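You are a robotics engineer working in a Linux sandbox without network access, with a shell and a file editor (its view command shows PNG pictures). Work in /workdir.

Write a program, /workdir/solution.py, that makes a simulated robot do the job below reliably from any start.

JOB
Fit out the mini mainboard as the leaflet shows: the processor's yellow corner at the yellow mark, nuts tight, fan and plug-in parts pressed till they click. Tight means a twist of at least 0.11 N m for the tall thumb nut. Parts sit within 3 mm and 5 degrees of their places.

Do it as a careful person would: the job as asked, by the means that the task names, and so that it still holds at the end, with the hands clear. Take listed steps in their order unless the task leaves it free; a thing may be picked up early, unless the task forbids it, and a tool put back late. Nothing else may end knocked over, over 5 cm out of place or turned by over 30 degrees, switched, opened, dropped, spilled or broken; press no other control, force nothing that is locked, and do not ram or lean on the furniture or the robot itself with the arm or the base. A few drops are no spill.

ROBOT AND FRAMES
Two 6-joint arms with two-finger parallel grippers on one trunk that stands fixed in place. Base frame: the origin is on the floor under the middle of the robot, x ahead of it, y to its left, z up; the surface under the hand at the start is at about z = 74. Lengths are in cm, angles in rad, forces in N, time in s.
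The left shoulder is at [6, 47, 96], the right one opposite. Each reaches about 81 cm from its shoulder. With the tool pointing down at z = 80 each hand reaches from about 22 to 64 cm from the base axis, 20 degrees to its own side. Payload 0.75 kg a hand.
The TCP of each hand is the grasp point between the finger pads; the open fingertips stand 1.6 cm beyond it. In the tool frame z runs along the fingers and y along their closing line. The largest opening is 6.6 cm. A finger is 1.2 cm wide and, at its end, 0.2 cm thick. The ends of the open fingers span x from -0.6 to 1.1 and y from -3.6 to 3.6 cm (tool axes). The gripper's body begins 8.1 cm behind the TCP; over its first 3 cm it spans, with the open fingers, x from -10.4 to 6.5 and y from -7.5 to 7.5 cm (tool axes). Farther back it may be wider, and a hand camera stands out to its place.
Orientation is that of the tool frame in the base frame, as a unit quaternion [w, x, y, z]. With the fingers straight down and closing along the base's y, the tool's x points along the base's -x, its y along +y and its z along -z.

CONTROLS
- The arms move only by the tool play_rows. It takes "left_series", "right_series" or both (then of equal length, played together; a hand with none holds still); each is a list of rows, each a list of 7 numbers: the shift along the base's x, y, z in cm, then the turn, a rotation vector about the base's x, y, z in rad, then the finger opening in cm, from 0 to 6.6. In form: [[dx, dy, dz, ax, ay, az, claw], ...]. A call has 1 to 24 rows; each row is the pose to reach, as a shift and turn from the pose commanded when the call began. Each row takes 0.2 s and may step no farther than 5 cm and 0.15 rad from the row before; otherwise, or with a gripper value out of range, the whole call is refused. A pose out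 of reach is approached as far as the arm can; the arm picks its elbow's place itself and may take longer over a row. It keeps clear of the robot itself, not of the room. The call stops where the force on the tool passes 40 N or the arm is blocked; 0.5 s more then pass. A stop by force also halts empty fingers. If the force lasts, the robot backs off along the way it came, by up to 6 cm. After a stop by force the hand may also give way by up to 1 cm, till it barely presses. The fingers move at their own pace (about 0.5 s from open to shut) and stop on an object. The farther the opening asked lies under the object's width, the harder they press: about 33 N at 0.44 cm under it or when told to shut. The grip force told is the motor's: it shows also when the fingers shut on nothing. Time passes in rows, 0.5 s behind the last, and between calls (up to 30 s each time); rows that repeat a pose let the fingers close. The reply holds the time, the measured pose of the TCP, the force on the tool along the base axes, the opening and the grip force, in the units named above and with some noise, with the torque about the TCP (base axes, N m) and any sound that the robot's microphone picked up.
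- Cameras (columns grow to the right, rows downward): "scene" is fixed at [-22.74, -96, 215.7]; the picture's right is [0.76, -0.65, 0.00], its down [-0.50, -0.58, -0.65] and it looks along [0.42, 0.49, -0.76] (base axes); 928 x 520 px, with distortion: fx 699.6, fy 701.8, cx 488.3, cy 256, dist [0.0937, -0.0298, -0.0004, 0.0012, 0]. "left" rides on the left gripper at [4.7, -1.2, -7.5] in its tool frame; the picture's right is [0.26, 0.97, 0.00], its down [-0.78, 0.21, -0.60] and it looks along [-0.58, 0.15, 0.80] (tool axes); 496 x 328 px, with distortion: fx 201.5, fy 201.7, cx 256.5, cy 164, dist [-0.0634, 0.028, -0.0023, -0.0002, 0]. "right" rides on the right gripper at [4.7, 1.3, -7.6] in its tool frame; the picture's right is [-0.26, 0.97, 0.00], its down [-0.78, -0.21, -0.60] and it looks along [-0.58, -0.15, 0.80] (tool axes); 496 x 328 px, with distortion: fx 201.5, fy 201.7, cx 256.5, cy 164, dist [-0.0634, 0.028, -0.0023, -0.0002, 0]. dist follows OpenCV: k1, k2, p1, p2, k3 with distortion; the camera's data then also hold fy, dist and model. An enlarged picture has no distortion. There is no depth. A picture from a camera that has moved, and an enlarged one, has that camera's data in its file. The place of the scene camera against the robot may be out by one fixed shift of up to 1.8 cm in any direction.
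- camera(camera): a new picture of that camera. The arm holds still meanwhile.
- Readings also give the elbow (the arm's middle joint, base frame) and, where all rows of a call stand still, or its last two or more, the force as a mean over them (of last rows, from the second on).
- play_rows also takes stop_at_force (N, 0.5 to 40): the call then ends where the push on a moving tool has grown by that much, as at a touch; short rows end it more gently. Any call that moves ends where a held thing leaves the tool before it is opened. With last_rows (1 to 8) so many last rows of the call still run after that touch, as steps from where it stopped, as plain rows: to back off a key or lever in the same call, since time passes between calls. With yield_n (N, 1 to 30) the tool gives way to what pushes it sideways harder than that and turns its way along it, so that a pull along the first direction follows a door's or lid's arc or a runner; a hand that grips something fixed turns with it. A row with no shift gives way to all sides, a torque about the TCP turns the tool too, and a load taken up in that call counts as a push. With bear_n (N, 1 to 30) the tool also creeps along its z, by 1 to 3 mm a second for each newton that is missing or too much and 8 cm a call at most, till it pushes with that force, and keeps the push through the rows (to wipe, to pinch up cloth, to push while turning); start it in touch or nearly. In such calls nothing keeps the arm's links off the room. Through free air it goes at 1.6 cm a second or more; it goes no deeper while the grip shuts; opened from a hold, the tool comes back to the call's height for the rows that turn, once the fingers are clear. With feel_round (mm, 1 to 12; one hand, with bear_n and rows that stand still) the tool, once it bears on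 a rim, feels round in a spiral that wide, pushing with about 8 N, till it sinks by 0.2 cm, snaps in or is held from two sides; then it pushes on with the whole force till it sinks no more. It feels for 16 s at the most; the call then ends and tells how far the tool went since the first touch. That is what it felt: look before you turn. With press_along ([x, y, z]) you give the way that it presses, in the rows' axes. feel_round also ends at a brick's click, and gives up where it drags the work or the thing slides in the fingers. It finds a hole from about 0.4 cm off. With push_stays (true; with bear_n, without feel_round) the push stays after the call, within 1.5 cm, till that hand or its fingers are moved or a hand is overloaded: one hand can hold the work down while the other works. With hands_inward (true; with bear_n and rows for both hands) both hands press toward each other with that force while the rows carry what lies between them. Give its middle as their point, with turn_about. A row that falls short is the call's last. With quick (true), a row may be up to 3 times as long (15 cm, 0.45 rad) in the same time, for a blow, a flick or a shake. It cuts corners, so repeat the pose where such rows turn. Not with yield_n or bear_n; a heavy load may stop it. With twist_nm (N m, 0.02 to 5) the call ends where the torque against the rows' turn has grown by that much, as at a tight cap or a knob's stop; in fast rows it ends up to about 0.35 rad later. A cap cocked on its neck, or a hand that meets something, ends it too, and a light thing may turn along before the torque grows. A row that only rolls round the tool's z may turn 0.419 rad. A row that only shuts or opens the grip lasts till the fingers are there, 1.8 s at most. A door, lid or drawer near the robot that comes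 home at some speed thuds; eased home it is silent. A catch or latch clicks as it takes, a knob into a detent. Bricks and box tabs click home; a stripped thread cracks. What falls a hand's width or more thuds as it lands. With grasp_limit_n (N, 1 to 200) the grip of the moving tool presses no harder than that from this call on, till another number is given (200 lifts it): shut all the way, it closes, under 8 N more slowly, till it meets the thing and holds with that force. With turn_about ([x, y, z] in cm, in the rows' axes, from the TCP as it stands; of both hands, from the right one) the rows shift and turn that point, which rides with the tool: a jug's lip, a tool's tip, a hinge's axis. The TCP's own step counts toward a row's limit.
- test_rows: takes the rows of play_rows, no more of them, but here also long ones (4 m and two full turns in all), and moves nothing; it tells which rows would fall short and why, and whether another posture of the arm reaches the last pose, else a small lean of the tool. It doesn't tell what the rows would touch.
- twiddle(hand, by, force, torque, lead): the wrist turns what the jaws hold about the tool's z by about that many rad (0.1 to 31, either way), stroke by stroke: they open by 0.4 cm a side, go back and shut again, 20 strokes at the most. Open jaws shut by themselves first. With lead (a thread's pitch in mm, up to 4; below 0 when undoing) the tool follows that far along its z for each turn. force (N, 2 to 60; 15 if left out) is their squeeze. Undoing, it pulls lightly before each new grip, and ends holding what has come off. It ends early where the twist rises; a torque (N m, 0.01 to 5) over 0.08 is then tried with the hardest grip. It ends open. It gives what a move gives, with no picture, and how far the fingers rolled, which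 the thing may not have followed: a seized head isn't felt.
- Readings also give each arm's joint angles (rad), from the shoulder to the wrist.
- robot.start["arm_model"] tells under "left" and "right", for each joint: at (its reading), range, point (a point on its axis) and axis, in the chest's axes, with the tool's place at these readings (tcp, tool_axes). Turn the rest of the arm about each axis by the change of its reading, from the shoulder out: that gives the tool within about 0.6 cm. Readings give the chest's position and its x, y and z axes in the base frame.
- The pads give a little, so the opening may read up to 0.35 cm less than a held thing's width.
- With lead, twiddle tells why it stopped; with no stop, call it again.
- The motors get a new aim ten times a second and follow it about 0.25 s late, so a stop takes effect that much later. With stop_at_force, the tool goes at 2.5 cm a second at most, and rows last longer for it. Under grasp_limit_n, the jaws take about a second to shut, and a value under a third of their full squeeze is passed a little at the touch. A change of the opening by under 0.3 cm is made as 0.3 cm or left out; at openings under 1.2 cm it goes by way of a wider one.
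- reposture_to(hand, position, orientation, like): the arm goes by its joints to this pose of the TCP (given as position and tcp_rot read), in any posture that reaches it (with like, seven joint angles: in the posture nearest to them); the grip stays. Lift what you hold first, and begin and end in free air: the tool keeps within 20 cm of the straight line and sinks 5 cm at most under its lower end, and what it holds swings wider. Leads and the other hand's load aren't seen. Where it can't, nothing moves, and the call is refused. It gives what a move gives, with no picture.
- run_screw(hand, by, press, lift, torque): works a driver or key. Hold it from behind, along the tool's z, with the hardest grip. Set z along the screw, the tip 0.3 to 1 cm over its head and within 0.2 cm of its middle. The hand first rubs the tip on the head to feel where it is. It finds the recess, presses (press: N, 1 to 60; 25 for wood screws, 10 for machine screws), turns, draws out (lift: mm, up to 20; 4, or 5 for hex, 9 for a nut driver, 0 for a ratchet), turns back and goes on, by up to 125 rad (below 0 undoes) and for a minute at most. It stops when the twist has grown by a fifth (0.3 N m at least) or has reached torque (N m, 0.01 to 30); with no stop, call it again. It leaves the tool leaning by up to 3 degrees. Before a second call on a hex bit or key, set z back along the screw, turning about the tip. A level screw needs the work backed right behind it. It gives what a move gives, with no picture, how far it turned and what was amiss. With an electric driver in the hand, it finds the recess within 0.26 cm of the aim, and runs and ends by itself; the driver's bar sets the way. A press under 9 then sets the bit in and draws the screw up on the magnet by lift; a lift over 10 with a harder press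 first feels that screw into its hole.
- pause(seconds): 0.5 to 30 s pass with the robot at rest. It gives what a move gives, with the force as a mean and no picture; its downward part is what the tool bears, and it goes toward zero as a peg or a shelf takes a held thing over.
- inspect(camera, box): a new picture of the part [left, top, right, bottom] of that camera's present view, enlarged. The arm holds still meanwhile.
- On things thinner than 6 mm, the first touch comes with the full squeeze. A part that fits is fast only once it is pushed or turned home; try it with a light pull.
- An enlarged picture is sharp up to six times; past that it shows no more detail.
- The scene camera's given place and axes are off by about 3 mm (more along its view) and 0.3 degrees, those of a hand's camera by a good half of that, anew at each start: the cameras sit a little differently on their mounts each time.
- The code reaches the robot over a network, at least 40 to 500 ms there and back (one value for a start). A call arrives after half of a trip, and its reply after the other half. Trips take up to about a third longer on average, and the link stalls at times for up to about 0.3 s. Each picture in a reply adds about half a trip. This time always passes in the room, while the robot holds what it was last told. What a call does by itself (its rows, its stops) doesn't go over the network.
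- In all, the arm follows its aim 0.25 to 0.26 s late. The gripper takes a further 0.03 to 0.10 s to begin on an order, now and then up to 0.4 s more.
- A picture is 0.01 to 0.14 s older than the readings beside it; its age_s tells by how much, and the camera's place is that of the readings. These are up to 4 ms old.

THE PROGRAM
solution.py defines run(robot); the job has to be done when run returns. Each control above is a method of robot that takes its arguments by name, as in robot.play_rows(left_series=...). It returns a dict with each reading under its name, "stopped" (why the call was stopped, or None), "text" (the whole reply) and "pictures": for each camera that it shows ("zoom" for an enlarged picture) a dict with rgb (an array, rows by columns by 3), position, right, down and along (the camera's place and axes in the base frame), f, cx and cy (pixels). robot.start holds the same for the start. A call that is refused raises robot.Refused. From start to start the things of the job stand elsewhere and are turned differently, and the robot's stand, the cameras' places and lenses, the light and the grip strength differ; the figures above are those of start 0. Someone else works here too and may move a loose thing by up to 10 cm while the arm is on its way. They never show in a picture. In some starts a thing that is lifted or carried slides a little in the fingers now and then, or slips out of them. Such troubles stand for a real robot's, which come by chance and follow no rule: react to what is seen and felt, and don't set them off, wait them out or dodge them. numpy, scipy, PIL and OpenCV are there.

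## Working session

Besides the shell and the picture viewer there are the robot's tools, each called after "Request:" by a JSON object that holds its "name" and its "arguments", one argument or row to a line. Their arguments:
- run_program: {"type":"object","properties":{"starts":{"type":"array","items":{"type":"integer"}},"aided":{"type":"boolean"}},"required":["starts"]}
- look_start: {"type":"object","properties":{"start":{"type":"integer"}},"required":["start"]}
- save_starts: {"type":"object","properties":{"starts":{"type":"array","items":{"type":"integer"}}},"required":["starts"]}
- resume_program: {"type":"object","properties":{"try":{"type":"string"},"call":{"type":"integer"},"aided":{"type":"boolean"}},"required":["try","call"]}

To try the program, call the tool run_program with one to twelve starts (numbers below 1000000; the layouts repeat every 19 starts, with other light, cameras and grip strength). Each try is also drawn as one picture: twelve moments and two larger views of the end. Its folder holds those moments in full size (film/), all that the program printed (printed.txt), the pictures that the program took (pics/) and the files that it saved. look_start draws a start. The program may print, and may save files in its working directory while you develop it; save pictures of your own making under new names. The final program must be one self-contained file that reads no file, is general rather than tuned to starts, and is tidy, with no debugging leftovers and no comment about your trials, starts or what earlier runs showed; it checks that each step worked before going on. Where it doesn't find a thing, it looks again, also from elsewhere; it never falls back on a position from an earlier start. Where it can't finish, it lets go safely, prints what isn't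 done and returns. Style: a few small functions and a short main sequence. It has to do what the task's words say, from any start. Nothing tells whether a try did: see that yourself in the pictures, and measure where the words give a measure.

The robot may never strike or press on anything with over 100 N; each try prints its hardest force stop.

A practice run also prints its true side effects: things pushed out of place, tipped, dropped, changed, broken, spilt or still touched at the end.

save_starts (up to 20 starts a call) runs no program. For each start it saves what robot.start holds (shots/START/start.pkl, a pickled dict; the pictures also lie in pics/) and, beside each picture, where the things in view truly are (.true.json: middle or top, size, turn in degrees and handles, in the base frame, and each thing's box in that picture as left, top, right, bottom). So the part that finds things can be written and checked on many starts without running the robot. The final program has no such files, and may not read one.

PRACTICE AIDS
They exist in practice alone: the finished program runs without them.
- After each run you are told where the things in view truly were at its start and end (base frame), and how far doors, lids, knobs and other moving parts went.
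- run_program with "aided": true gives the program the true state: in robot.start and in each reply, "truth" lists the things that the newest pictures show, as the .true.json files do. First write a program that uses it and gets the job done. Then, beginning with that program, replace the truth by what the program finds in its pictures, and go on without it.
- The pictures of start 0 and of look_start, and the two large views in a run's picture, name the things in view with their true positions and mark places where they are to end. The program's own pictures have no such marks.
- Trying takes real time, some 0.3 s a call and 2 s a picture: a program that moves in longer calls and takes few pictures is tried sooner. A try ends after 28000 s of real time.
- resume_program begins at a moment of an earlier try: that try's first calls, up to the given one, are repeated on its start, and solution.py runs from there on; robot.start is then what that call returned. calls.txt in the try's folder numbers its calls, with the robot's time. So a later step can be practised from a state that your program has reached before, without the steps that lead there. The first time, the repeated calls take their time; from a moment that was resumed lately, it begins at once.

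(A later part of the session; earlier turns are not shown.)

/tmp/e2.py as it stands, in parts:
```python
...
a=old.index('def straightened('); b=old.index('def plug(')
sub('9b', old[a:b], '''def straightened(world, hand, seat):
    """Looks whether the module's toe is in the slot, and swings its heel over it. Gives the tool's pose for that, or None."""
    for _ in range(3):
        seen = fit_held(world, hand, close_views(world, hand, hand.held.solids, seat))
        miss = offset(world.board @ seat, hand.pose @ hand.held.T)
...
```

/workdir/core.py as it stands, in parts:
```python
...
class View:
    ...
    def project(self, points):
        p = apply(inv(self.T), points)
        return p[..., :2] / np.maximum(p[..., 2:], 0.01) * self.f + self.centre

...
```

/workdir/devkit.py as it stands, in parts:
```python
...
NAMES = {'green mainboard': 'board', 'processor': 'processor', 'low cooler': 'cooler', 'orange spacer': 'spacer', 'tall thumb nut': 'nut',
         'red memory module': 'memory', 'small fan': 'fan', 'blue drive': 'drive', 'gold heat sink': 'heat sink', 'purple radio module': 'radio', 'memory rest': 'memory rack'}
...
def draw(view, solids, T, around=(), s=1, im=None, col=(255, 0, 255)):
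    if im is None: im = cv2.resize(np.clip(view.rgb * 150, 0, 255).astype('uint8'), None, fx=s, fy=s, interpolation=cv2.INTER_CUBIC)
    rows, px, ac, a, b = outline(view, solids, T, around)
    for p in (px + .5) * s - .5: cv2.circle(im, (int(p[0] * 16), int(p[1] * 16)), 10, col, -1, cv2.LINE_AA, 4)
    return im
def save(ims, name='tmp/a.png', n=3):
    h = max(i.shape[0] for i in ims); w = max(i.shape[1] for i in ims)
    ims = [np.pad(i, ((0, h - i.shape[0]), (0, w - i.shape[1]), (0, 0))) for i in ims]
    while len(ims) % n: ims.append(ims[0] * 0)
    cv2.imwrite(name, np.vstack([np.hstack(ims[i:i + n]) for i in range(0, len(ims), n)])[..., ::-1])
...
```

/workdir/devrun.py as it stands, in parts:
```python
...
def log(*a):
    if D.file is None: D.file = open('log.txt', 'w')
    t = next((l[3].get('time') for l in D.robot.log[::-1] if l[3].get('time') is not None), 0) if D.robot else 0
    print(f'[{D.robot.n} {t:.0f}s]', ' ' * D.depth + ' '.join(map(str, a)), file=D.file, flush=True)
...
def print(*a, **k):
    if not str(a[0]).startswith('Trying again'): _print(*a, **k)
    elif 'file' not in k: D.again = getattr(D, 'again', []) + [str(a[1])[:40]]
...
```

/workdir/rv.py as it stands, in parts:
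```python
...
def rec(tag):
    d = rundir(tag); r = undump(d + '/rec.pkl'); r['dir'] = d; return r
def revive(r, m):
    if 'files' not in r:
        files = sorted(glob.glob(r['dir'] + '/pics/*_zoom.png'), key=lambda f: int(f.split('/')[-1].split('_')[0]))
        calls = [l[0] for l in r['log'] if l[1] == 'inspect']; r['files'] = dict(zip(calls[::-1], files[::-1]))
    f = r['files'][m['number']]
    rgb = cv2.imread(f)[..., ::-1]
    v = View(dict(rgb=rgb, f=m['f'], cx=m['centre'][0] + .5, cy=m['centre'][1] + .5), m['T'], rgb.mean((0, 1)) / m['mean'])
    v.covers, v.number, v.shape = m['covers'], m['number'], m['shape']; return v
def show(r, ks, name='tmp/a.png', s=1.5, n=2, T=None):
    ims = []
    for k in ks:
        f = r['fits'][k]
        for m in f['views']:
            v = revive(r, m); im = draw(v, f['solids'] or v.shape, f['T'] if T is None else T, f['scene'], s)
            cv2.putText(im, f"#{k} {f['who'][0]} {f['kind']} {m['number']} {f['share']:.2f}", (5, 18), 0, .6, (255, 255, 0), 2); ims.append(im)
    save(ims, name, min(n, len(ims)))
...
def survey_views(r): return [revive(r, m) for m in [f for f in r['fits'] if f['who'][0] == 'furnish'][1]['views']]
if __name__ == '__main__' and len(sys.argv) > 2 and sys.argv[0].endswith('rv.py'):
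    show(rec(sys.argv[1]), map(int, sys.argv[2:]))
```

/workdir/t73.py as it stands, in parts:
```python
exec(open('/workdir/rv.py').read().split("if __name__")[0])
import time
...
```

Request:
{"name": "run_program", "arguments": {
  "starts": [19,21,22,23,24,27,28,29,30,31,32,33],
  "aided": true
}}

```text
start 19: the program ran to its end; ended at 419 s after 293 calls; force stops 0; side effects: none; picture: runs/061_start19/film.png
truly, at the start (base frame, cm): green mainboard middle [45.4, -2.4, 76.0], turned -87.0 degrees; processor middle [36.8, 12.5, 75.7], turned -75.0 degrees; low cooler middle [48.9, 21.4, 75.5], turned 1.0 degrees; orange spacer middle [52.4, 13.3, 74.6], turned 4.0 degrees; orange spacer middle [44.5, 14.1, 74.6], turned 160.0 degrees; orange spacer middle [50.1, 31.3, 74.6], turned -96.0 degrees; orange spacer middle [52.1, 34.7, 74.6], turned -126.0 degrees; tall thumb nut middle [58.9, -12.7, 75.0], turned -123.0 degrees; tall thumb nut middle [50.6, -18.7, 75.0], turned -22.0 degrees; tall thumb nut middle [54.3, -30.1, 75.3], turned -173.0 degrees; tall thumb nut middle [70.3, -39.2, 75.0], turned 154.0 degrees; red memory module middle [40.1, -20.2, 76.2], turned -93.0 degrees; red memory module middle [39.9, -24.4, 76.2], turned -93.0 degrees; small fan middle [36.4, 24.2, 74.6], turned -43.0 degrees; blue drive middle [39.4, -34.9, 74.6], turned -149.0 degrees; gold heat sink middle [50.4, -34.9, 74.8], turned -109.0 degrees
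truly, at the end (base frame, cm): green mainboard middle [45.4, -2.4, 76.0], turned -87.0 degrees; processor middle [36.8, 12.5, 75.7], turned -75.0 degrees; low cooler middle [48.9, 21.4, 75.5], turned 1.0 degrees; orange spacer middle [52.4, 13.3, 74.6], turned 4.0 degrees; orange spacer middle [44.5, 14.1, 74.6], turned 160.0 degrees; orange spacer middle [50.1, 31.3, 74.6], turned -96.0 degrees; tall thumb nut middle [58.9, -12.7, 75.0], turned -123.0 degrees; tall thumb nut middle [50.6, -18.7, 75.0], turned -22.0 degrees; tall thumb nut middle [54.3, -30.1, 75.3], turned -173.0 degrees; tall thumb nut middle [70.3, -39.2, 75.0], turned 154.0 degrees; red memory module middle [46.4, -7.3, 77.2], turned -87.0 degrees; red memory module middle [35.4, -29.2, 75.3], turned -174.0 degrees; small fan middle [36.4, 24.2, 74.6], turned -43.0 degrees; blue drive middle [39.4, -34.9, 74.6], turned -149.0 degrees; gold heat sink middle [50.4, -34.9, 74.8], turned -109.0 degrees; purple radio module middle [54.9, -42.5, 74.7], turned 101.0 degrees
memory True True
setbacks [] calls 293 min 13

start 21: the program ran to its end; ended at 455 s after 299 calls; force stops 0; side effects: none; picture: runs/061_start21/film.png
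truly, at the start (base frame, cm): green mainboard middle [52.6, 6.0, 76.0], turned -93.0 degrees; processor middle [43.0, 26.4, 75.7], turned -65.0 degrees; low cooler middle [53.2, 22.2, 75.5], turned -86.0 degrees; orange spacer middle [44.6, 32.3, 74.6], turned 66.0 degrees; orange spacer middle [66.5, 36.1, 74.6], turned 152.0 degrees; orange spacer middle [42.9, 41.9, 74.6], turned 2.0 degrees; orange spacer middle [40.1, 5.7, 74.6], turned -154.0 degrees; tall thumb nut middle [59.2, -7.9, 75.3], turned 165.0 degrees; tall thumb nut middle [61.2, -12.1, 76.4], turned -90.0 degrees; tall thumb nut middle [55.4, -16.9, 75.0], turned 53.0 degrees; tall thumb nut middle [56.9, -32.7, 75.0], turned 44.0 degrees; red memory module middle [47.7, -6.9, 76.2], turned -90.0 degrees; red memory module middle [47.7, -11.1, 76.2], turned -90.0 degrees; small fan middle [52.0, 34.0, 74.6], turned 107.0 degrees; blue drive middle [46.3, -23.6, 74.6], turned -2.0 degrees; gold heat sink middle [43.8, 19.8, 74.8], turned 152.0 degrees
truly, at the end (base frame, cm): green mainboard middle [52.7, 6.0, 76.0], turned -93.0 degrees; processor middle [43.0, 26.4, 75.7], turned -65.0 degrees; low cooler middle [53.2, 22.2, 75.5], turned -86.0 degrees; orange spacer middle [44.6, 32.3, 74.6], turned 66.0 degrees; orange spacer middle [66.5, 36.1, 74.6], turned 152.0 degrees; orange spacer middle [42.9, 41.9, 74.6], turned 2.0 degrees; orange spacer middle [40.1, 5.7, 74.6], turned -154.0 degrees; tall thumb nut middle [59.2, -7.9, 75.3], turned 165.0 degrees; tall thumb nut middle [61.2, -12.1, 76.4], turned -90.0 degrees; tall thumb nut middle [55.4, -16.9, 75.0], turned 53.0 degrees; tall thumb nut middle [56.9, -32.7, 75.0], turned 44.0 degrees; red memory module middle [47.7,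 -7.0, 76.2], turned -90.0 degrees; red memory module middle [53.3, 0.9, 77.2], turned -93.0 degrees; small fan middle [52.0, 34.0, 74.6], turned 107.0 degrees; blue drive middle [46.3, -23.6, 74.6], turned -2.0 degrees; gold heat sink middle [43.8, 19.8, 74.8], turned 152.0 degrees
memory True True
setbacks [] calls 299 min 13

start 22: the program ran to its end; ended at 363 s after 267 calls; force stops 0; side effects: none; picture: runs/061_start22/film.png
truly, at the start (base frame, cm): green mainboard middle [37.5, -0.7, 76.0], turned -84.0 degrees; processor middle [31.1, 18.0, 75.7], turned -71.0 degrees; low cooler middle [41.1, 16.9, 75.5], turned -9.0 degrees; orange spacer middle [24.9, 1.3, 74.6], turned -104.0 degrees; orange spacer middle [24.1, 10.8, 74.6], turned -150.0 degrees; orange spacer middle [31.9, 24.6, 74.6], turned -136.0 degrees; orange spacer middle [29.9, 28.7, 74.6], turned -167.0 degrees; tall thumb nut middle [43.4, -16.9, 75.0], turned -93.0 degrees; tall thumb nut middle [46.2, -22.1, 76.4], turned -90.0 degrees; tall thumb nut middle [52.0, -28.8, 75.0], turned 164.0 degrees; tall thumb nut middle [57.8, -34.0, 75.0], turned 10.0 degrees; red memory module middle [32.8, -16.2, 76.2], turned -86.0 degrees; red memory module middle [33.0, -20.3, 76.2], turned -86.0 degrees; small fan middle [41.8, 27.0, 74.6], turned -61.0 degrees; blue drive middle [28.2, -37.5, 74.6], turned -7.0 degrees; gold heat sink middle [53.8, -38.9, 74.8], turned -92.0 degrees
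truly, at the end (base frame, cm): green mainboard middle [37.6, -0.7, 76.0], turned -84.0 degrees; processor middle [31.1, 18.0, 75.7], turned -71.0 degrees; low cooler middle [41.1, 16.9, 75.5], turned -9.0 degrees; orange spacer middle [24.9, 1.3, 74.6], turned -104.0 degrees; orange spacer middle [24.1, 10.8, 74.6], turned -150.0 degrees; orange spacer middle [31.9, 24.6, 74.6], turned -136.0 degrees; orange spacer middle [29.9, 28.7, 74.6], turned -167.0 degrees; tall thumb nut middle [43.4, -16.9, 75.0], turned -93.0 degrees; tall thumb nut middle [46.2, -22.1, 76.4], turned -90.0 degrees; tall thumb nut middle [52.0, -28.8, 75.0], turned 164.0 degrees; tall thumb nut middle [57.8, -34.0, 75.0], turned 10.0 degrees; red memory module middle [38.9, -5.6, 77.2], turned 97.0 degrees; red memory module middle [33.0, -20.4, 76.2], turned -87.0 degrees; small fan middle [41.8, 27.0, 74.6], turned -61.0 degrees; blue drive middle [28.2, -37.5, 74.6], turned -7.0 degrees; gold heat sink middle [53.8, -38.9, 74.8], turned -92.0 degrees
memory True True
setbacks ["the memory wasn't gripped as planned"] calls 267 min 12

start 23: the program ran to its end; ended at 501 s after 326 calls; force stops 0; side effects: none; picture: runs/061_start23/film.png
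truly, at the start (base frame, cm): green mainboard middle [40.8, 2.9, 76.0], turned -92.0 degrees; processor middle [30.9, 19.0, 75.7], turned -93.0 degrees; low cooler middle [46.3, 20.5, 75.5], turned -86.0 degrees; orange spacer middle [36.5, 41.0, 74.6], turned -29.0 degrees; orange spacer middle [60.6, 30.0, 74.6], turned 125.0 degrees; orange spacer middle [38.3, 16.4, 74.6], turned -101.0 degrees; tall thumb nut middle [46.2, -10.0, 75.0], turned -21.0 degrees; tall thumb nut middle [49.3, -15.5, 75.3], turned 130.0 degrees; tall thumb nut middle [68.8, -22.3, 75.0], turned -33.0 degrees; tall thumb nut middle [50.5, -32.6, 75.0], turned 174.0 degrees; red memory module middle [35.7, -9.8, 76.2], turned -92.0 degrees; red memory module middle [35.6, -14.0, 76.2], turned -92.0 degrees; small fan middle [37.3, 34.9, 74.6], turned -148.0 degrees; blue drive middle [33.8, -25.6, 74.6], turned -75.0 degrees; gold heat sink middle [28.1, -21.5, 74.8], turned -44.0 degrees; purple radio module middle [59.0, -33.1, 74.7], turned 135.0 degrees
truly, at the end (base frame, cm): green mainboard middle [40.8, 2.9, 76.0], turned -92.0 degrees; processor middle [30.9, 19.0, 75.7], turned -93.0 degrees; low cooler middle [46.3, 20.5, 75.5], turned -86.0 degrees; orange spacer middle [46.1, 35.7, 74.6], turned -87.0 degrees; orange spacer middle [36.5, 41.0, 74.6], turned -29.0 degrees; orange spacer middle [60.6, 30.0, 74.6], turned 125.0 degrees; orange spacer middle [38.3, 16.4, 74.6], turned -101.0 degrees; tall thumb nut middle [46.2, -10.0, 75.0], turned -21.0 degrees; tall thumb nut middle [49.3, -15.5, 75.3], turned 130.0 degrees; tall thumb nut middle [68.8, -22.3, 75.0], turned -33.0 degrees; tall thumb nut middle [50.5, -32.6, 75.0], turned 174.0 degrees; red memory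 module middle [35.7, -9.8, 76.2], turned -92.0 degrees; red memory module middle [35.6, -14.0, 76.2], turned -92.0 degrees; small fan middle [37.3, 34.9, 74.6], turned -148.0 degrees; blue drive middle [40.7, -32.3, 75.1], turned -40.0 degrees; gold heat sink middle [28.1, -21.5, 74.8], turned -44.0 degrees
drive True False
setbacks ["the drive isn't where it was seen", "the drive isn't where it was seen", "the drive isn't where it was seen"] calls 326 min 15

start 24: the program ran to its end; ended at 425 s after 274 calls; force stops 0; side effects: none; picture: runs/061_start24/film.png
truly, at the start (base frame, cm): green mainboard middle [48.6, -1.4, 76.0], turned -90.0 degrees; processor middle [35.6, 12.4, 75.7], turned -78.0 degrees; low cooler middle [51.6, 15.7, 75.5], turned -86.0 degrees; orange spacer middle [43.4, 18.7, 74.6], turned -144.0 degrees; orange spacer middle [47.7, 29.0, 74.6], turned -48.0 degrees; orange spacer middle [36.9, 23.3, 74.6], turned 134.0 degrees; orange spacer middle [56.8, 32.1, 74.6], turned 65.0 degrees; tall thumb nut middle [56.2, -17.3, 76.4], turned -90.0 degrees; tall thumb nut middle [52.2, -21.2, 75.0], turned 25.0 degrees; tall thumb nut middle [51.6, -26.6, 74.9], turned 146.0 degrees; tall thumb nut middle [52.5, -32.1, 75.0], turned 122.0 degrees; red memory module middle [41.6, -19.4, 76.2], turned -79.0 degrees; red memory module middle [42.4, -23.6, 76.2], turned -79.0 degrees; small fan middle [48.2, 35.8, 74.6], turned 42.0 degrees; blue drive middle [38.9, -39.3, 74.6], turned -115.0 degrees; gold heat sink middle [65.3, -30.6, 74.8], turned 19.0 degrees
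truly, at the end (base frame, cm): green mainboard middle [48.6, -1.4, 76.0], turned -90.0 degrees; processor middle [35.6, 12.4, 75.7], turned -78.0 degrees; low cooler middle [51.6, 15.7, 75.5], turned -86.0 degrees; orange spacer middle [43.4, 18.7, 74.6], turned -144.0 degrees; orange spacer middle [47.7, 29.0, 74.6], turned -48.0 degrees; orange spacer middle [36.9, 23.3, 74.6], turned 134.0 degrees; orange spacer middle [56.8, 32.1, 74.6], turned 65.0 degrees; tall thumb nut middle [56.2, -17.3, 76.4], turned -90.0 degrees; tall thumb nut middle [52.2, -21.2, 75.0], turned 25.0 degrees; tall thumb nut middle [51.6, -26.6, 74.9], turned 146.0 degrees; tall thumb nut middle [52.5, -32.1, 75.0], turned 122.0 degrees; red memory module middle [41.6, -19.5, 76.2], turned -80.0 degrees; red memory module middle [42.4, -23.6, 76.2], turned -80.0 degrees; small fan middle [48.2, 35.8, 74.6], turned 42.0 degrees; blue drive middle [42.5, 2.2, 76.1], turned 90.0 degrees; gold heat sink middle [65.3, -30.6, 74.8], turned 19.0 degrees
drive True True
setbacks [] calls 274 min 13

start 27: the program ran to its end; ended at 717 s after 400 calls; force stops 0; side effects: none; picture: runs/061_start27/film.png
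truly, at the start (base frame, cm): green mainboard middle [46.0, 1.0, 76.0], turned -90.0 degrees; processor middle [36.3, 15.3, 75.7], turned -80.0 degrees; low cooler middle [39.1, 39.2, 75.5], turned 22.0 degrees; orange spacer middle [33.4, 1.2, 74.6], turned -109.0 degrees; orange spacer middle [52.7, 15.9, 74.6], turned 119.0 degrees; orange spacer middle [49.3, 16.3, 74.6], turned -116.0 degrees; orange spacer middle [64.3, 32.6, 74.6], turned -122.0 degrees; tall thumb nut middle [52.5, -16.3, 75.0], turned -114.0 degrees; tall thumb nut middle [55.0, -26.8, 75.8], turned -20.0 degrees; tall thumb nut middle [41.4, -23.5, 75.0], turned 141.0 degrees; tall thumb nut middle [63.1, -36.1, 75.0], turned -178.0 degrees; red memory module middle [42.7, -11.9, 76.2], turned -90.0 degrees; red memory module middle [42.7, -16.1, 76.2], turned -90.0 degrees; small fan middle [39.6, 24.9, 74.6], turned 80.0 degrees; blue drive middle [69.6, -25.2, 74.6], turned -123.0 degrees; gold heat sink middle [36.2, -20.8, 74.8], turned 23.0 degrees
truly, at the end (base frame, cm): green mainboard middle [46.0, 1.0, 76.0], turned -90.0 degrees; processor middle [47.3, 22.5, 74.3], turned 72.0 degrees; low cooler middle [39.1, 39.2, 75.5], turned 22.0 degrees; orange spacer middle [33.4, 1.2, 74.6], turned -109.0 degrees; orange spacer middle [52.7, 15.9, 74.6], turned 119.0 degrees; orange spacer middle [49.3, 16.3, 74.6], turned -116.0 degrees; orange spacer middle [64.3, 32.6, 74.6], turned -122.0 degrees; tall thumb nut middle [55.0, -26.8, 75.8], turned -20.0 degrees; tall thumb nut middle [41.4, -23.5, 75.0], turned 141.0 degrees; tall thumb nut middle [63.1, -36.1, 75.0], turned -178.0 degrees; red memory module middle [42.7, -11.9, 76.2], turned -90.0 degrees; red memory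 module middle [42.7, -16.1, 76.2], turned -90.0 degrees; small fan middle [39.3, 25.0, 74.6], turned 81.0 degrees; blue drive middle [69.6, -25.2, 74.6], turned -123.0 degrees; gold heat sink middle [36.2, -20.8, 74.8], turned 23.0 degrees; purple radio module middle [33.9, -28.3, 74.7], turned 25.0 degrees
processor True False
setbacks ["the processor didn't get to its seat", "the processor didn't get to its seat", "the processor didn't get to its seat"] calls 400 min 18

start 28: the program ran to its end; ended at 445 s after 273 calls; force stops 0; side effects: none; picture: runs/061_start28/film.png
truly, at the start (base frame, cm): green mainboard middle [47.7, 3.3, 76.0], turned -91.0 degrees; processor middle [36.4, 17.0, 75.7], turned -91.0 degrees; low cooler middle [47.5, 21.5, 75.5], turned -93.0 degrees; orange spacer middle [33.7, 27.1, 74.6], turned -10.0 degrees; orange spacer middle [43.8, 30.2, 74.6], turned 173.0 degrees; orange spacer middle [37.5, 41.1, 74.6], turned 44.0 degrees; orange spacer middle [57.4, 16.0, 74.6], turned -144.0 degrees; tall thumb nut middle [50.1, -11.0, 75.0], turned -54.0 degrees; tall thumb nut middle [56.6, -19.7, 76.4], turned -93.0 degrees; tall thumb nut middle [53.5, -23.8, 75.2], turned 152.0 degrees; tall thumb nut middle [64.5, -28.9, 75.0], turned 133.0 degrees; red memory module middle [39.3, -15.1, 76.2], turned -92.0 degrees; red memory module middle [39.2, -19.3, 76.2], turned -92.0 degrees; small fan middle [53.7, 32.8, 74.6], turned -49.0 degrees; blue drive middle [43.3, -30.1, 74.6], turned -107.0 degrees; gold heat sink middle [34.1, 3.1, 74.8], turned 43.0 degrees
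truly, at the end (base frame, cm): green mainboard middle [47.7, 3.3, 76.0], turned -91.0 degrees; processor middle [49.0, 5.5, 75.8], turned -91.0 degrees; low cooler middle [47.5, 21.5, 75.5], turned -93.0 degrees; orange spacer middle [33.7, 27.1, 74.6], turned -10.0 degrees; orange spacer middle [43.8, 30.2, 74.6], turned 173.0 degrees; orange spacer middle [37.5, 41.1, 74.6], turned 44.0 degrees; orange spacer middle [57.4, 16.0, 74.6], turned -144.0 degrees; tall thumb nut middle [50.1, -11.0, 75.0], turned -54.0 degrees; tall thumb nut middle [56.6, -19.7, 76.4], turned -93.0 degrees; tall thumb nut middle [53.5, -23.8, 75.2], turned 152.0 degrees; tall thumb nut middle [64.5, -28.9, 75.0], turned 133.0 degrees; red memory module middle [39.3, -15.1, 76.2], turned -92.0 degrees; red memory module middle [39.2, -19.3, 76.2], turned -92.0 degrees; small fan middle [53.7, 32.8, 74.6], turned -49.0 degrees; blue drive middle [43.3, -30.1, 74.6], turned -107.0 degrees; gold heat sink middle [34.1, 3.1, 74.8], turned 43.0 degrees
processor True True
setbacks [] calls 273 min 15

start 29: the program ran to its end; ended at 516 s after 394 calls; force stops 0; side effects: none; picture: runs/061_start29/film.png
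truly, at the start (base frame, cm): green mainboard middle [35.3, -11.1, 76.0], turned -94.0 degrees; processor middle [28.3, 3.4, 75.7], turned -86.0 degrees; low cooler middle [39.0, 7.1, 75.5], turned -88.0 degrees; orange spacer middle [35.7, 25.6, 74.6], turned 31.0 degrees; orange spacer middle [47.7, -0.9, 74.6], turned -2.0 degrees; orange spacer middle [39.0, 19.3, 74.6], turned 49.0 degrees; tall thumb nut middle [44.9, -23.2, 74.9], turned 101.0 degrees; tall thumb nut middle [43.2, -30.4, 75.2], turned -150.0 degrees; tall thumb nut middle [47.2, -38.4, 75.8], turned 178.0 degrees; tall thumb nut middle [43.8, -46.1, 75.0], turned -27.0 degrees; red memory module middle [33.6, -27.0, 76.2], turned -91.0 degrees; red memory module middle [33.5, -31.2, 76.2], turned -91.0 degrees; small fan middle [27.2, 23.5, 74.6], turned 82.0 degrees; blue drive middle [26.0, -45.5, 74.6], turned 11.0 degrees; gold heat sink middle [37.9, -49.8, 74.8], turned 39.0 degrees; purple radio module middle [38.7, -40.3, 74.7], turned -99.0 degrees
truly, at the end (base frame, cm): green mainboard middle [35.3, -11.1, 76.0], turned -94.0 degrees; processor middle [28.3, 3.4, 75.7], turned -86.0 degrees; low cooler middle [39.0, 7.1, 75.5], turned -88.0 degrees; orange spacer middle [35.7, 25.6, 74.6], turned 31.0 degrees; orange spacer middle [47.7, -0.9, 74.6], turned -2.0 degrees; orange spacer middle [39.0, 19.3, 74.6], turned 49.0 degrees; tall thumb nut middle [44.9, -23.2, 74.9], turned 101.0 degrees; tall thumb nut middle [43.2, -30.4, 75.2], turned -150.0 degrees; tall thumb nut middle [47.2, -38.4, 75.8], turned 178.0 degrees; tall thumb nut middle [43.8, -46.1, 75.0], turned -27.0 degrees; red memory module middle [33.6, -27.0, 76.2], turned -91.0 degrees; red memory module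 middle [33.5, -31.2, 76.2], turned -91.0 degrees; small fan middle [27.2, 23.5, 74.6], turned 82.0 degrees; blue drive middle [26.0, -45.5, 74.6], turned 11.0 degrees; gold heat sink middle [24.9, 14.3, 75.3], turned 81.0 degrees; purple radio module middle [38.7, -40.3, 74.7], turned -99.0 degrees
heat sink True False
setbacks ["the heat sink isn't where it was seen", "the heat sink isn't where it was seen", 'no heat sink was found', "the heat sink isn't where it was seen"] calls 394 min 17

start 30: the program ran to its end; ended at 474 s after 325 calls; force stops 0; side effects: none; picture: runs/061_start30/film.png
truly, at the start (base frame, cm): green mainboard middle [43.3, -4.1, 76.0], turned -88.0 degrees; processor middle [30.3, 13.4, 75.7], turned -78.0 degrees; low cooler middle [45.7, 16.1, 75.5], turned -108.0 degrees; orange spacer middle [27.4, 1.2, 74.6], turned -24.0 degrees; orange spacer middle [37.7, 15.6, 74.6], turned 75.0 degrees; orange spacer middle [48.7, 31.3, 74.6], turned -68.0 degrees; orange spacer middle [57.7, 23.4, 74.6], turned 157.0 degrees; tall thumb nut middle [50.3, -23.2, 75.8], turned 82.0 degrees; tall thumb nut middle [56.0, -31.5, 75.0], turned -29.0 degrees; tall thumb nut middle [45.8, -33.0, 75.0], turned -158.0 degrees; red memory module middle [37.9, -18.8, 76.2], turned -101.0 degrees; red memory module middle [37.2, -22.9, 76.2], turned -101.0 degrees; small fan middle [34.3, 36.8, 74.6], turned -151.0 degrees; blue drive middle [39.2, -35.0, 74.6], turned -112.0 degrees; gold heat sink middle [63.3, -29.2, 74.8], turned 141.0 degrees; purple radio module middle [64.2, -37.4, 74.7], turned 95.0 degrees
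truly, at the end (base frame, cm): green mainboard middle [43.3, -4.1, 76.0], turned -88.0 degrees; processor middle [30.3, 13.4, 75.7], turned -78.0 degrees; low cooler middle [45.7, 16.1, 75.5], turned -108.0 degrees; orange spacer middle [27.4, 1.2, 74.6], turned -24.0 degrees; orange spacer middle [37.7, 15.6, 74.6], turned 75.0 degrees; orange spacer middle [57.7, 23.4, 74.6], turned 157.0 degrees; tall thumb nut middle [51.2, -17.3, 76.4], turned -90.0 degrees; tall thumb nut middle [50.3, -23.2, 75.8], turned 82.0 degrees; tall thumb nut middle [56.0, -31.5, 75.0], turned -29.0 degrees; tall thumb nut middle [45.8, -33.0, 75.0], turned -158.0 degrees; red memory module middle [37.9, -18.8, 76.2], turned -101.0 degrees; red memory module middle [37.2, -22.9, 76.2], turned -101.0 degrees; small fan middle [34.3, 36.8, 74.6], turned -151.0 degrees; blue drive middle [39.2, -35.0, 74.6], turned -112.0 degrees; gold heat sink middle [29.1, -23.9, 75.3], turned -95.0 degrees; purple radio module middle [64.2, -37.4, 74.7], turned 95.0 degrees
heat sink True False
setbacks ["the heat sink isn't where it was seen", "the heat sink isn't where it was seen", "the heat sink isn't where it was seen"] calls 325 min 16

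start 31: the program ran to its end; ended at 310 s after 246 calls; force stops 0; side effects: none; picture: runs/061_start31/film.png
truly, at the start (base frame, cm): green mainboard middle [44.7, -11.4, 76.0], turned -89.0 degrees; processor middle [42.3, 4.2, 75.7], turned -67.0 degrees; low cooler middle [60.7, 20.1, 75.5], turned -145.0 degrees; orange spacer middle [48.9, 6.6, 74.6], turned 31.0 degrees; orange spacer middle [46.7, 29.6, 74.6], turned 133.0 degrees; orange spacer middle [43.5, 19.2, 74.6], turned -32.0 degrees; orange spacer middle [50.7, 19.1, 74.6], turned 108.0 degrees; tall thumb nut middle [54.9, -27.8, 75.8], turned 36.0 degrees; tall thumb nut middle [56.2, -32.1, 76.4], turned -90.0 degrees; tall thumb nut middle [48.6, -35.1, 75.0], turned 161.0 degrees; tall thumb nut middle [42.8, -44.8, 75.0], turned -77.0 degrees; red memory module middle [43.2, -27.9, 76.2], turned -93.0 degrees; red memory module middle [43.0, -32.1, 76.2], turned -93.0 degrees; small fan middle [44.3, 12.5, 74.6], turned -127.0 degrees; blue drive middle [66.3, -41.6, 74.6], turned -10.0 degrees; gold heat sink middle [42.4, -37.8, 74.8], turned 135.0 degrees
truly, at the end (base frame, cm): green mainboard middle [44.7, -11.4, 76.0], turned -89.0 degrees; processor middle [42.3, 4.2, 75.7], turned -67.0 degrees; low cooler middle [60.7, 20.1, 75.5], turned -145.0 degrees; orange spacer middle [48.9, 6.6, 74.6], turned 31.0 degrees; orange spacer middle [46.7, 29.6, 74.6], turned 133.0 degrees; orange spacer middle [43.5, 19.2, 74.6], turned -32.0 degrees; orange spacer middle [50.7, 19.1, 74.6], turned 108.0 degrees; tall thumb nut middle [54.9, -27.8, 75.8], turned 36.0 degrees; tall thumb nut middle [56.2, -32.1, 76.4], turned -90.0 degrees; tall thumb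 nut middle [48.6, -35.1, 75.0], turned 161.0 degrees; tall thumb nut middle [42.8, -44.8, 75.0], turned -77.0 degrees; red memory module middle [43.2, -27.9, 76.2], turned -93.0 degrees; red memory module middle [43.0, -32.1, 76.2], turned -93.0 degrees; small fan middle [44.3, 12.5, 74.6], turned -127.0 degrees; blue drive middle [66.3, -41.6, 74.6], turned -10.0 degrees; gold heat sink middle [42.4, -37.8, 74.8], turned 135.0 degrees
radio True True
setbacks [] calls 246 min 12

start 32: the program ran to its end; ended at 281 s after 196 calls; force stops 0; side effects: pc fan is still touched; picture: runs/061_start32/film.png
truly, at the start (base frame, cm): green mainboard middle [40.8, 6.1, 76.0], turned -91.0 degrees; processor middle [32.4, 28.4, 75.7], turned -95.0 degrees; low cooler middle [42.2, 23.9, 75.5], turned -74.0 degrees; orange spacer middle [32.3, 22.4, 74.6], turned 101.0 degrees; orange spacer middle [32.9, 39.0, 74.6], turned 90.0 degrees; orange spacer middle [27.9, 22.6, 74.6], turned -128.0 degrees; orange spacer middle [56.3, 35.9, 74.6], turned -1.0 degrees; tall thumb nut middle [51.2, -7.3, 76.4], turned -90.0 degrees; tall thumb nut middle [46.5, -7.7, 75.0], turned 83.0 degrees; tall thumb nut middle [66.1, -14.4, 75.0], turned -161.0 degrees; tall thumb nut middle [59.2, -26.8, 75.0], turned -73.0 degrees; red memory module middle [37.0, -9.9, 76.2], turned -99.0 degrees; red memory module middle [36.4, -14.1, 76.2], turned -99.0 degrees; small fan middle [45.4, 37.2, 74.6], turned -129.0 degrees; blue drive middle [32.8, -28.6, 74.6], turned 56.0 degrees; gold heat sink middle [41.5, -36.2, 74.8], turned 45.0 degrees
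truly, at the end (base frame, cm): green mainboard middle [40.8, 6.1, 76.0], turned -91.0 degrees; processor middle [32.4, 28.4, 75.7], turned -95.0 degrees; low cooler middle [42.2, 23.9, 75.5], turned -74.0 degrees; orange spacer middle [32.3, 22.4, 74.6], turned 101.0 degrees; orange spacer middle [32.9, 39.0, 74.6], turned 90.0 degrees; orange spacer middle [27.9, 22.6, 74.6], turned -128.0 degrees; tall thumb nut middle [51.2, -7.3, 76.4], turned -90.0 degrees; tall thumb nut middle [46.5, -7.7, 75.0], turned 83.0 degrees; tall thumb nut middle [66.1, -14.4, 75.0], turned -161.0 degrees; tall thumb nut middle [59.2, -26.8, 75.0], turned -73.0 degrees; red memory module middle [37.0, -9.9, 76.2], turned -99.0 degrees; red memory module middle [36.4, -14.1, 76.2], turned -99.0 degrees; small fan middle [49.3, 32.7, 78.7], turned -102.0 degrees; blue drive middle [32.8, -28.6, 74.6], turned 56.0 degrees; gold heat sink middle [41.5, -36.2, 74.8], turned 45.0 degrees; purple radio module middle [42.9, -24.2, 74.7], turned -107.0 degrees
fan ready
setbacks [] calls 196 min 8

start 33: the program ran to its end; ended at 390 s after 241 calls; force stops 0; side effects: pc cooler is still touched; picture: runs/061_start33/film.png
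truly, at the start (base frame, cm): green mainboard middle [43.0, 0.5, 76.0], turned -94.0 degrees; processor middle [35.4, 16.7, 75.7], turned -56.0 degrees; low cooler middle [54.7, 27.9, 75.5], turned -172.0 degrees; orange spacer middle [41.7, 30.2, 74.6], turned -99.0 degrees; orange spacer middle [30.4, 32.4, 74.6], turned -32.0 degrees; orange spacer middle [39.4, 41.4, 74.6], turned 88.0 degrees; orange spacer middle [47.2, 35.9, 74.6], turned 62.0 degrees; tall thumb nut middle [43.6, -9.8, 74.9], turned 118.0 degrees; tall thumb nut middle [45.4, -22.7, 75.0], turned 46.0 degrees; tall thumb nut middle [50.4, -24.6, 76.4], turned -89.0 degrees; tall thumb nut middle [44.8, -30.4, 75.0], turned 109.0 degrees; red memory module middle [34.1, -16.9, 76.2], turned -74.0 degrees; red memory module middle [35.3, -21.0, 76.2], turned -74.0 degrees; small fan middle [44.3, 22.0, 74.6], turned 45.0 degrees; blue drive middle [67.3, -28.6, 74.6], turned 83.0 degrees; gold heat sink middle [37.9, -33.4, 74.8], turned 105.0 degrees
truly, at the end (base frame, cm): green mainboard middle [43.0, 0.5, 76.0], turned -94.0 degrees; processor middle [35.4, 16.7, 75.7], turned -56.0 degrees; low cooler middle [49.3, -39.3, 79.4], turned -164.0 degrees; orange spacer middle [41.7, 30.2, 74.6], turned -99.0 degrees; orange spacer middle [30.4, 32.4, 74.6], turned -32.0 degrees; orange spacer middle [39.4, 41.4, 74.6], turned 88.0 degrees; orange spacer middle [47.2, 35.9, 74.6], turned 62.0 degrees; tall thumb nut middle [43.6, -9.8, 74.9], turned 118.0 degrees; tall thumb nut middle [45.4, -22.7, 75.0], turned 46.0 degrees; tall thumb nut middle [50.4, -24.6, 76.4], turned -89.0 degrees; tall thumb nut middle [44.8, -30.4, 75.0], turned 109.0 degrees; red memory module middle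 [34.1, -16.9, 76.2], turned -74.0 degrees; red memory module middle [35.3, -21.0, 76.2], turned -74.0 degrees; small fan middle [44.3, 22.0, 74.6], turned 45.0 degrees; blue drive middle [67.3, -28.6, 74.6], turned 83.0 degrees; gold heat sink middle [37.9, -33.4, 74.8], turned 105.0 degrees
cooler ready
setbacks [] calls 241 min 13
```

```bash
cd /workdir
for s in 19 21 22 23 24 27 28 29 30 31 32 33; do echo "== $s"; sed -n '/DROP/,$p' runs/061_start$s/log.txt | grep -E 'DROP|hand_over|meeting|put |!!|\*\*|= hover|grip (left|right) 0 ' | sed -E 's/ [0-9]+s\]/]/; s/ +/ /g; s/Hold\(.*//' | cut -c1-110 | head -14; done
```

```text
== 19
[135] DROP [ 0.68 -0.01 0.74 78.47]
[195] = hover (right memory <-0.00 -0.26 3.56 y90 t4>)
[202] grip right 0 -> 0.57 33.2
[203] put right False -> (True <45.83 -7.15 75.50 y93 t0>)
[250] = hover (right memory <-0.00 -0.26 3.56 y90 t4>)
[257] grip right 0 -> 0.57 32.6
[258] put right False -> (True <46.01 -7.26 75.50 y93 t0>)
[284] ** heard: snap
== 21
[125] DROP [ 0.69 -0.01 0.72 78.37]
[185] = hover (right memory <-1.42 -3.76 1.65 y86 t90>)
[195] grip right 0 -> 3.19 33.3
[196] put right False -> (False None)
[196] hand_over right
[196] meeting right -> (<43.75 6.75 91.00 y149 t48> <5.22 2.07 0.97 y-31 t88>)
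[204] grip left 0 -> 0.59 33.1
[207] put left False -> (True <53.29 1.21 75.50 y87 t0>)
[290] ** heard: snap
== 22
[127] DROP [-0.69 -0.02 0.73 78.45]
[190] = hover (right memory <-1.42 3.76 1.65 y-86 t90>)
[198] grip right 0 -> 2.53 32.9
[198] !! fetch Setback the memory wasn't gripped as planned
[209] = hover (right memory <-1.42 -3.24 1.65 y-86 t90>)
[217] grip right 0 -> 3.19 32.7
[218] put right False -> (False None)
[218] hand_over right
[218] meeting right -> (<29.75 -3.25 91.00 y-57 t33> <-4.16 -2.06 1.74 y158 t89>)
[224] grip left 0 -> 0.59 33.3
[227] put left True -> (True <39.16 -5.53 75.50 y96 t0>)
[258] ** heard: snap
== 23
[127] DROP [-0.88 0.06 -0.47 80.74]
[191] !! review Setback the drive isn't where it was seen
[255] !! review Setback the drive isn't where it was seen
[319] !! review Setback the drive isn't where it was seen
== 24
[130] DROP [-0.88 0.03 -0.48 80.74]
[190] = hover (right drive <-2.85 0.00 -0.56 y0 t4>)
[199] grip right 0 -> 2.13 29.8
[200] put right False -> (False None)
[200] hand_over right
[200] meeting right -> (<39.25 -3.00 91.00 y-48 t66> <3.62 -0.00 2.02 y180 t18>)
[207] grip left 0 -> 2.13 30.0
[211] put left False -> (False <43.89 25.50 74.00 y-30 t0>)
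[221] = hover (left drive <0.48 0.00 2.22 y180 t6>)
[227] grip left 0 -> 2.08 30.0
[228] put left False -> (True <42.66 2.49 75.50 y90 t0>)
[258] grip left 0 -> 0.0 24.0
[265] ** heard: snap
== 27
[132] DROP [ 0.27 0.84 -0.47 80.5 ]
[192] = hover (left processor <-0.26 0.00 -1.17 y-0 t4>)
[198] grip left 0 -> 3.63 31.9
[199] put left False -> (False None)
[199] hand_over left
[199] meeting left -> (<38.50 1.50 91.00 y158 t71> <0.52 -0.99 2.83 y88 t24>)
[205] grip right 0 -> 3.07 31.6
[208] put left False -> (False None)
[208] hand_over left
[208] meeting left -> (<38.50 1.50 91.00 y159 t79> <0.51 -1.24 2.72 y88 t33>)
[216] grip right 0 -> 3.07 31.6
[219] put left False -> (False None)
[219] hand_over left
[219] meeting left -> (<38.50 1.50 91.00 y161 t84> <0.52 -0.99 2.83 y88 t24>)
== 28
[127] DROP [-0.83 -0.15 -0.53 80.55]
[193] = hover (left processor <0.00 0.26 -1.17 y-90 t4>)
[201] grip left 0 -> 3.62 32.9
[202] put left False -> (False None)
[202] hand_over left
[202] meeting left -> (<39.00 1.75 91.00 y-167 t63> <0.39 -0.53 3.08 y-92 t31>)
[209] grip right 0 -> 3.35 32.7
[212] put right False -> (False <34.66 9.25 74.00 y90 t0>)
[233] = hover (left processor <0.00 0.00 2.04 y180 t13>)
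[243] grip left 0 -> 3.08 33.1
[244] put left False -> (True <49.00 5.50 75.50 y-92 t0>)
== 29
[201] DROP [ 0.29 -0.9 -0.31 80.33]
[262] !! review Setback the heat sink isn't where it was seen
[324] !! hover Setback no heat sink was found
[387] !! review Setback the heat sink isn't where it was seen
== 30
[129] DROP [-0.24 0.88 -0.41 80.96]
[189] !! review Setback the heat sink isn't where it was seen
[254] !! review Setback the heat sink isn't where it was seen
[318] !! review Setback the heat sink isn't where it was seen
== 31
[129] DROP [ 0.5 0.78 -0.38 80.47]
[189] = hover (right radio <0.00 0.51 2.02 y-90 t6>)
[200] grip right 0 -> 1.48 32.5
[201] put right False -> (True <46.11 -4.30 75.60 y91 t0>)
[232] grip right 0 -> 0.0 25.8
[236] ** heard: snap
== 32
[128] DROP [ 0.84 0.16 -0.52 80.78]
[189] = hover (left fan <0.26 -0.00 2.11 y180 t4>)
[195] grip left 0 -> 4.89 33.4
[196] put left False -> (True <42.26 8.89 78.89 y-90 t0>)
== 33
[131] DROP [ 0.27 0.84 -0.47 81.64]
[193] = hover (left cooler <0.26 0.00 -0.26 y180 t4>)
[201] grip left 0 -> 5.13 33.1
[202] put left False -> (False None)
[202] hand_over left
[202] meeting left -> (<33.75 -3.25 91.00 y-145 t66> <0.47 -0.59 3.30 y89 t15>)
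[211] grip right 0 -> 5.42 32.9
[214] put right False -> (False <49.24 -39.25 74.00 y-165 t0>)
[230] = hover (right cooler <-0.15 0.00 3.51 y180 t22>)
[240] grip right 0 -> 5.42 33.2
[241] put right False -> (True <44.43 2.70 76.30 y85 t0>)
```

```bash
cd /workdir; export RUN=061; python3 - <<'EOF'
exec(open('/workdir/rv.py').read().split("if __name__")[0])
ims=[]
for s,kind in (23,'drive'),(24,'drive'),(27,'processor'),(29,'heat sink'),(30,'heat sink'),(31,'radio'),(32,'fan'),(33,'cooler'):
    r=rec(f'061_start{s}')
    drop=int([l for l in open(r['dir']+'/log.txt') if 'DROP' in l][0][1:].split()[0])
    t=[(x['centre'],x['tilt']) for l in r['log'] if l[0]>drop+10 for x in l[3].get('truth',[]) if NAMES.get(x['name'])==kind][:1]
    F=[(k,f) for k,f in enumerate(r['fits']) if f['n']>drop and f['kind']==kind][:6]
    print(s,kind,t,[(k,f['who'][0],round(f['share'],2),f['T'][2,:3].round(1).tolist()) for k,f in F][:3])
    k,f=F[0]; m=f['views'][0]; v=revive(r,m); c=v.project(np.array(t[0][0])); 
    z=[f for k,f in F if len(f['views'])>1]
    if z: v=revive(r,z[0]['views'][1]); im=draw(v,z[0]['solids'],z[0]['T'],z[0]['scene'])
    else:
        im=draw(v,f['solids'],f['T'],f['scene'],3); x,y=(c*3).astype(int); im=im[max(y-162,0):y+162,max(x-248,0):x+248].copy()
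    cv2.putText(im,f'{s} {kind}',(5,18),0,.6,(255,255,0),2); ims.append(im)
save(ims,'tmp/a.png',4)
EOF
```

```text
23 drive [([40.7, -32.3, 75.1], 90)] [(58, 'fit_about', np.float64(0.53), [0.0, 1.0, -0.0]), (59, 'fit_about', np.float64(0.53), [0.0, 1.0, 0.0]), (60, 'fit_about', np.float64(0.52), [0.0, 1.0, 0.0])]
24 drive [([42.3, -15.3, 74.6], 180)] [(58, 'fit_about', np.float64(1.0), [0.0, 0.0, -1.0]), (59, 'fit_loose', np.float64(1.0), [0.0, 0.0, -1.0]), (60, 'by_fins', np.float64(0.34), [0.0, 0.0, -1.0])]
27 processor [([47.2, 22.5, 74.3], 180)] [(62, 'fit_about', np.float64(1.0), [0.0, 0.0, -1.0]), (63, 'fit_loose', np.float64(0.97), [0.0, 0.0, -1.0]), (64, 'fit_loose', np.float64(0.98), [0.0, 0.0, -1.0])]
29 heat sink [([24.9, 14.3, 75.3], 90)] [(130, 'fit_about', np.float64(0.03), [-0.0, 0.0, 1.0]), (131, 'fit_about', np.float64(0.09), [-0.0, 0.0, 1.0]), (132, 'fit_about', np.float64(0.1), [-0.0, 0.0, 1.0])]
30 heat sink [([29.1, -23.9, 75.3], 90)] [(78, 'fit_about', np.float64(0.23), [-1.0, 0.0, 0.0]), (79, 'fit_about', np.float64(0.08), [-1.0, 0.0, 0.0]), (80, 'fit_about', np.float64(0.03), [-1.0, 0.0, 0.0])]
31 radio [] [(58, 'fit_about', np.float64(0.78), [0.0, 0.0, 1.0]), (59, 'fit_loose', np.float64(0.79), [0.0, -0.0, 1.0]), (60, 'fit_loose', np.float64(0.78), [0.0, -0.0, 1.0])]Traceback (most recent call last):
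  File "<stdin>", line 9, in <module>
IndexError: list index out of range
```

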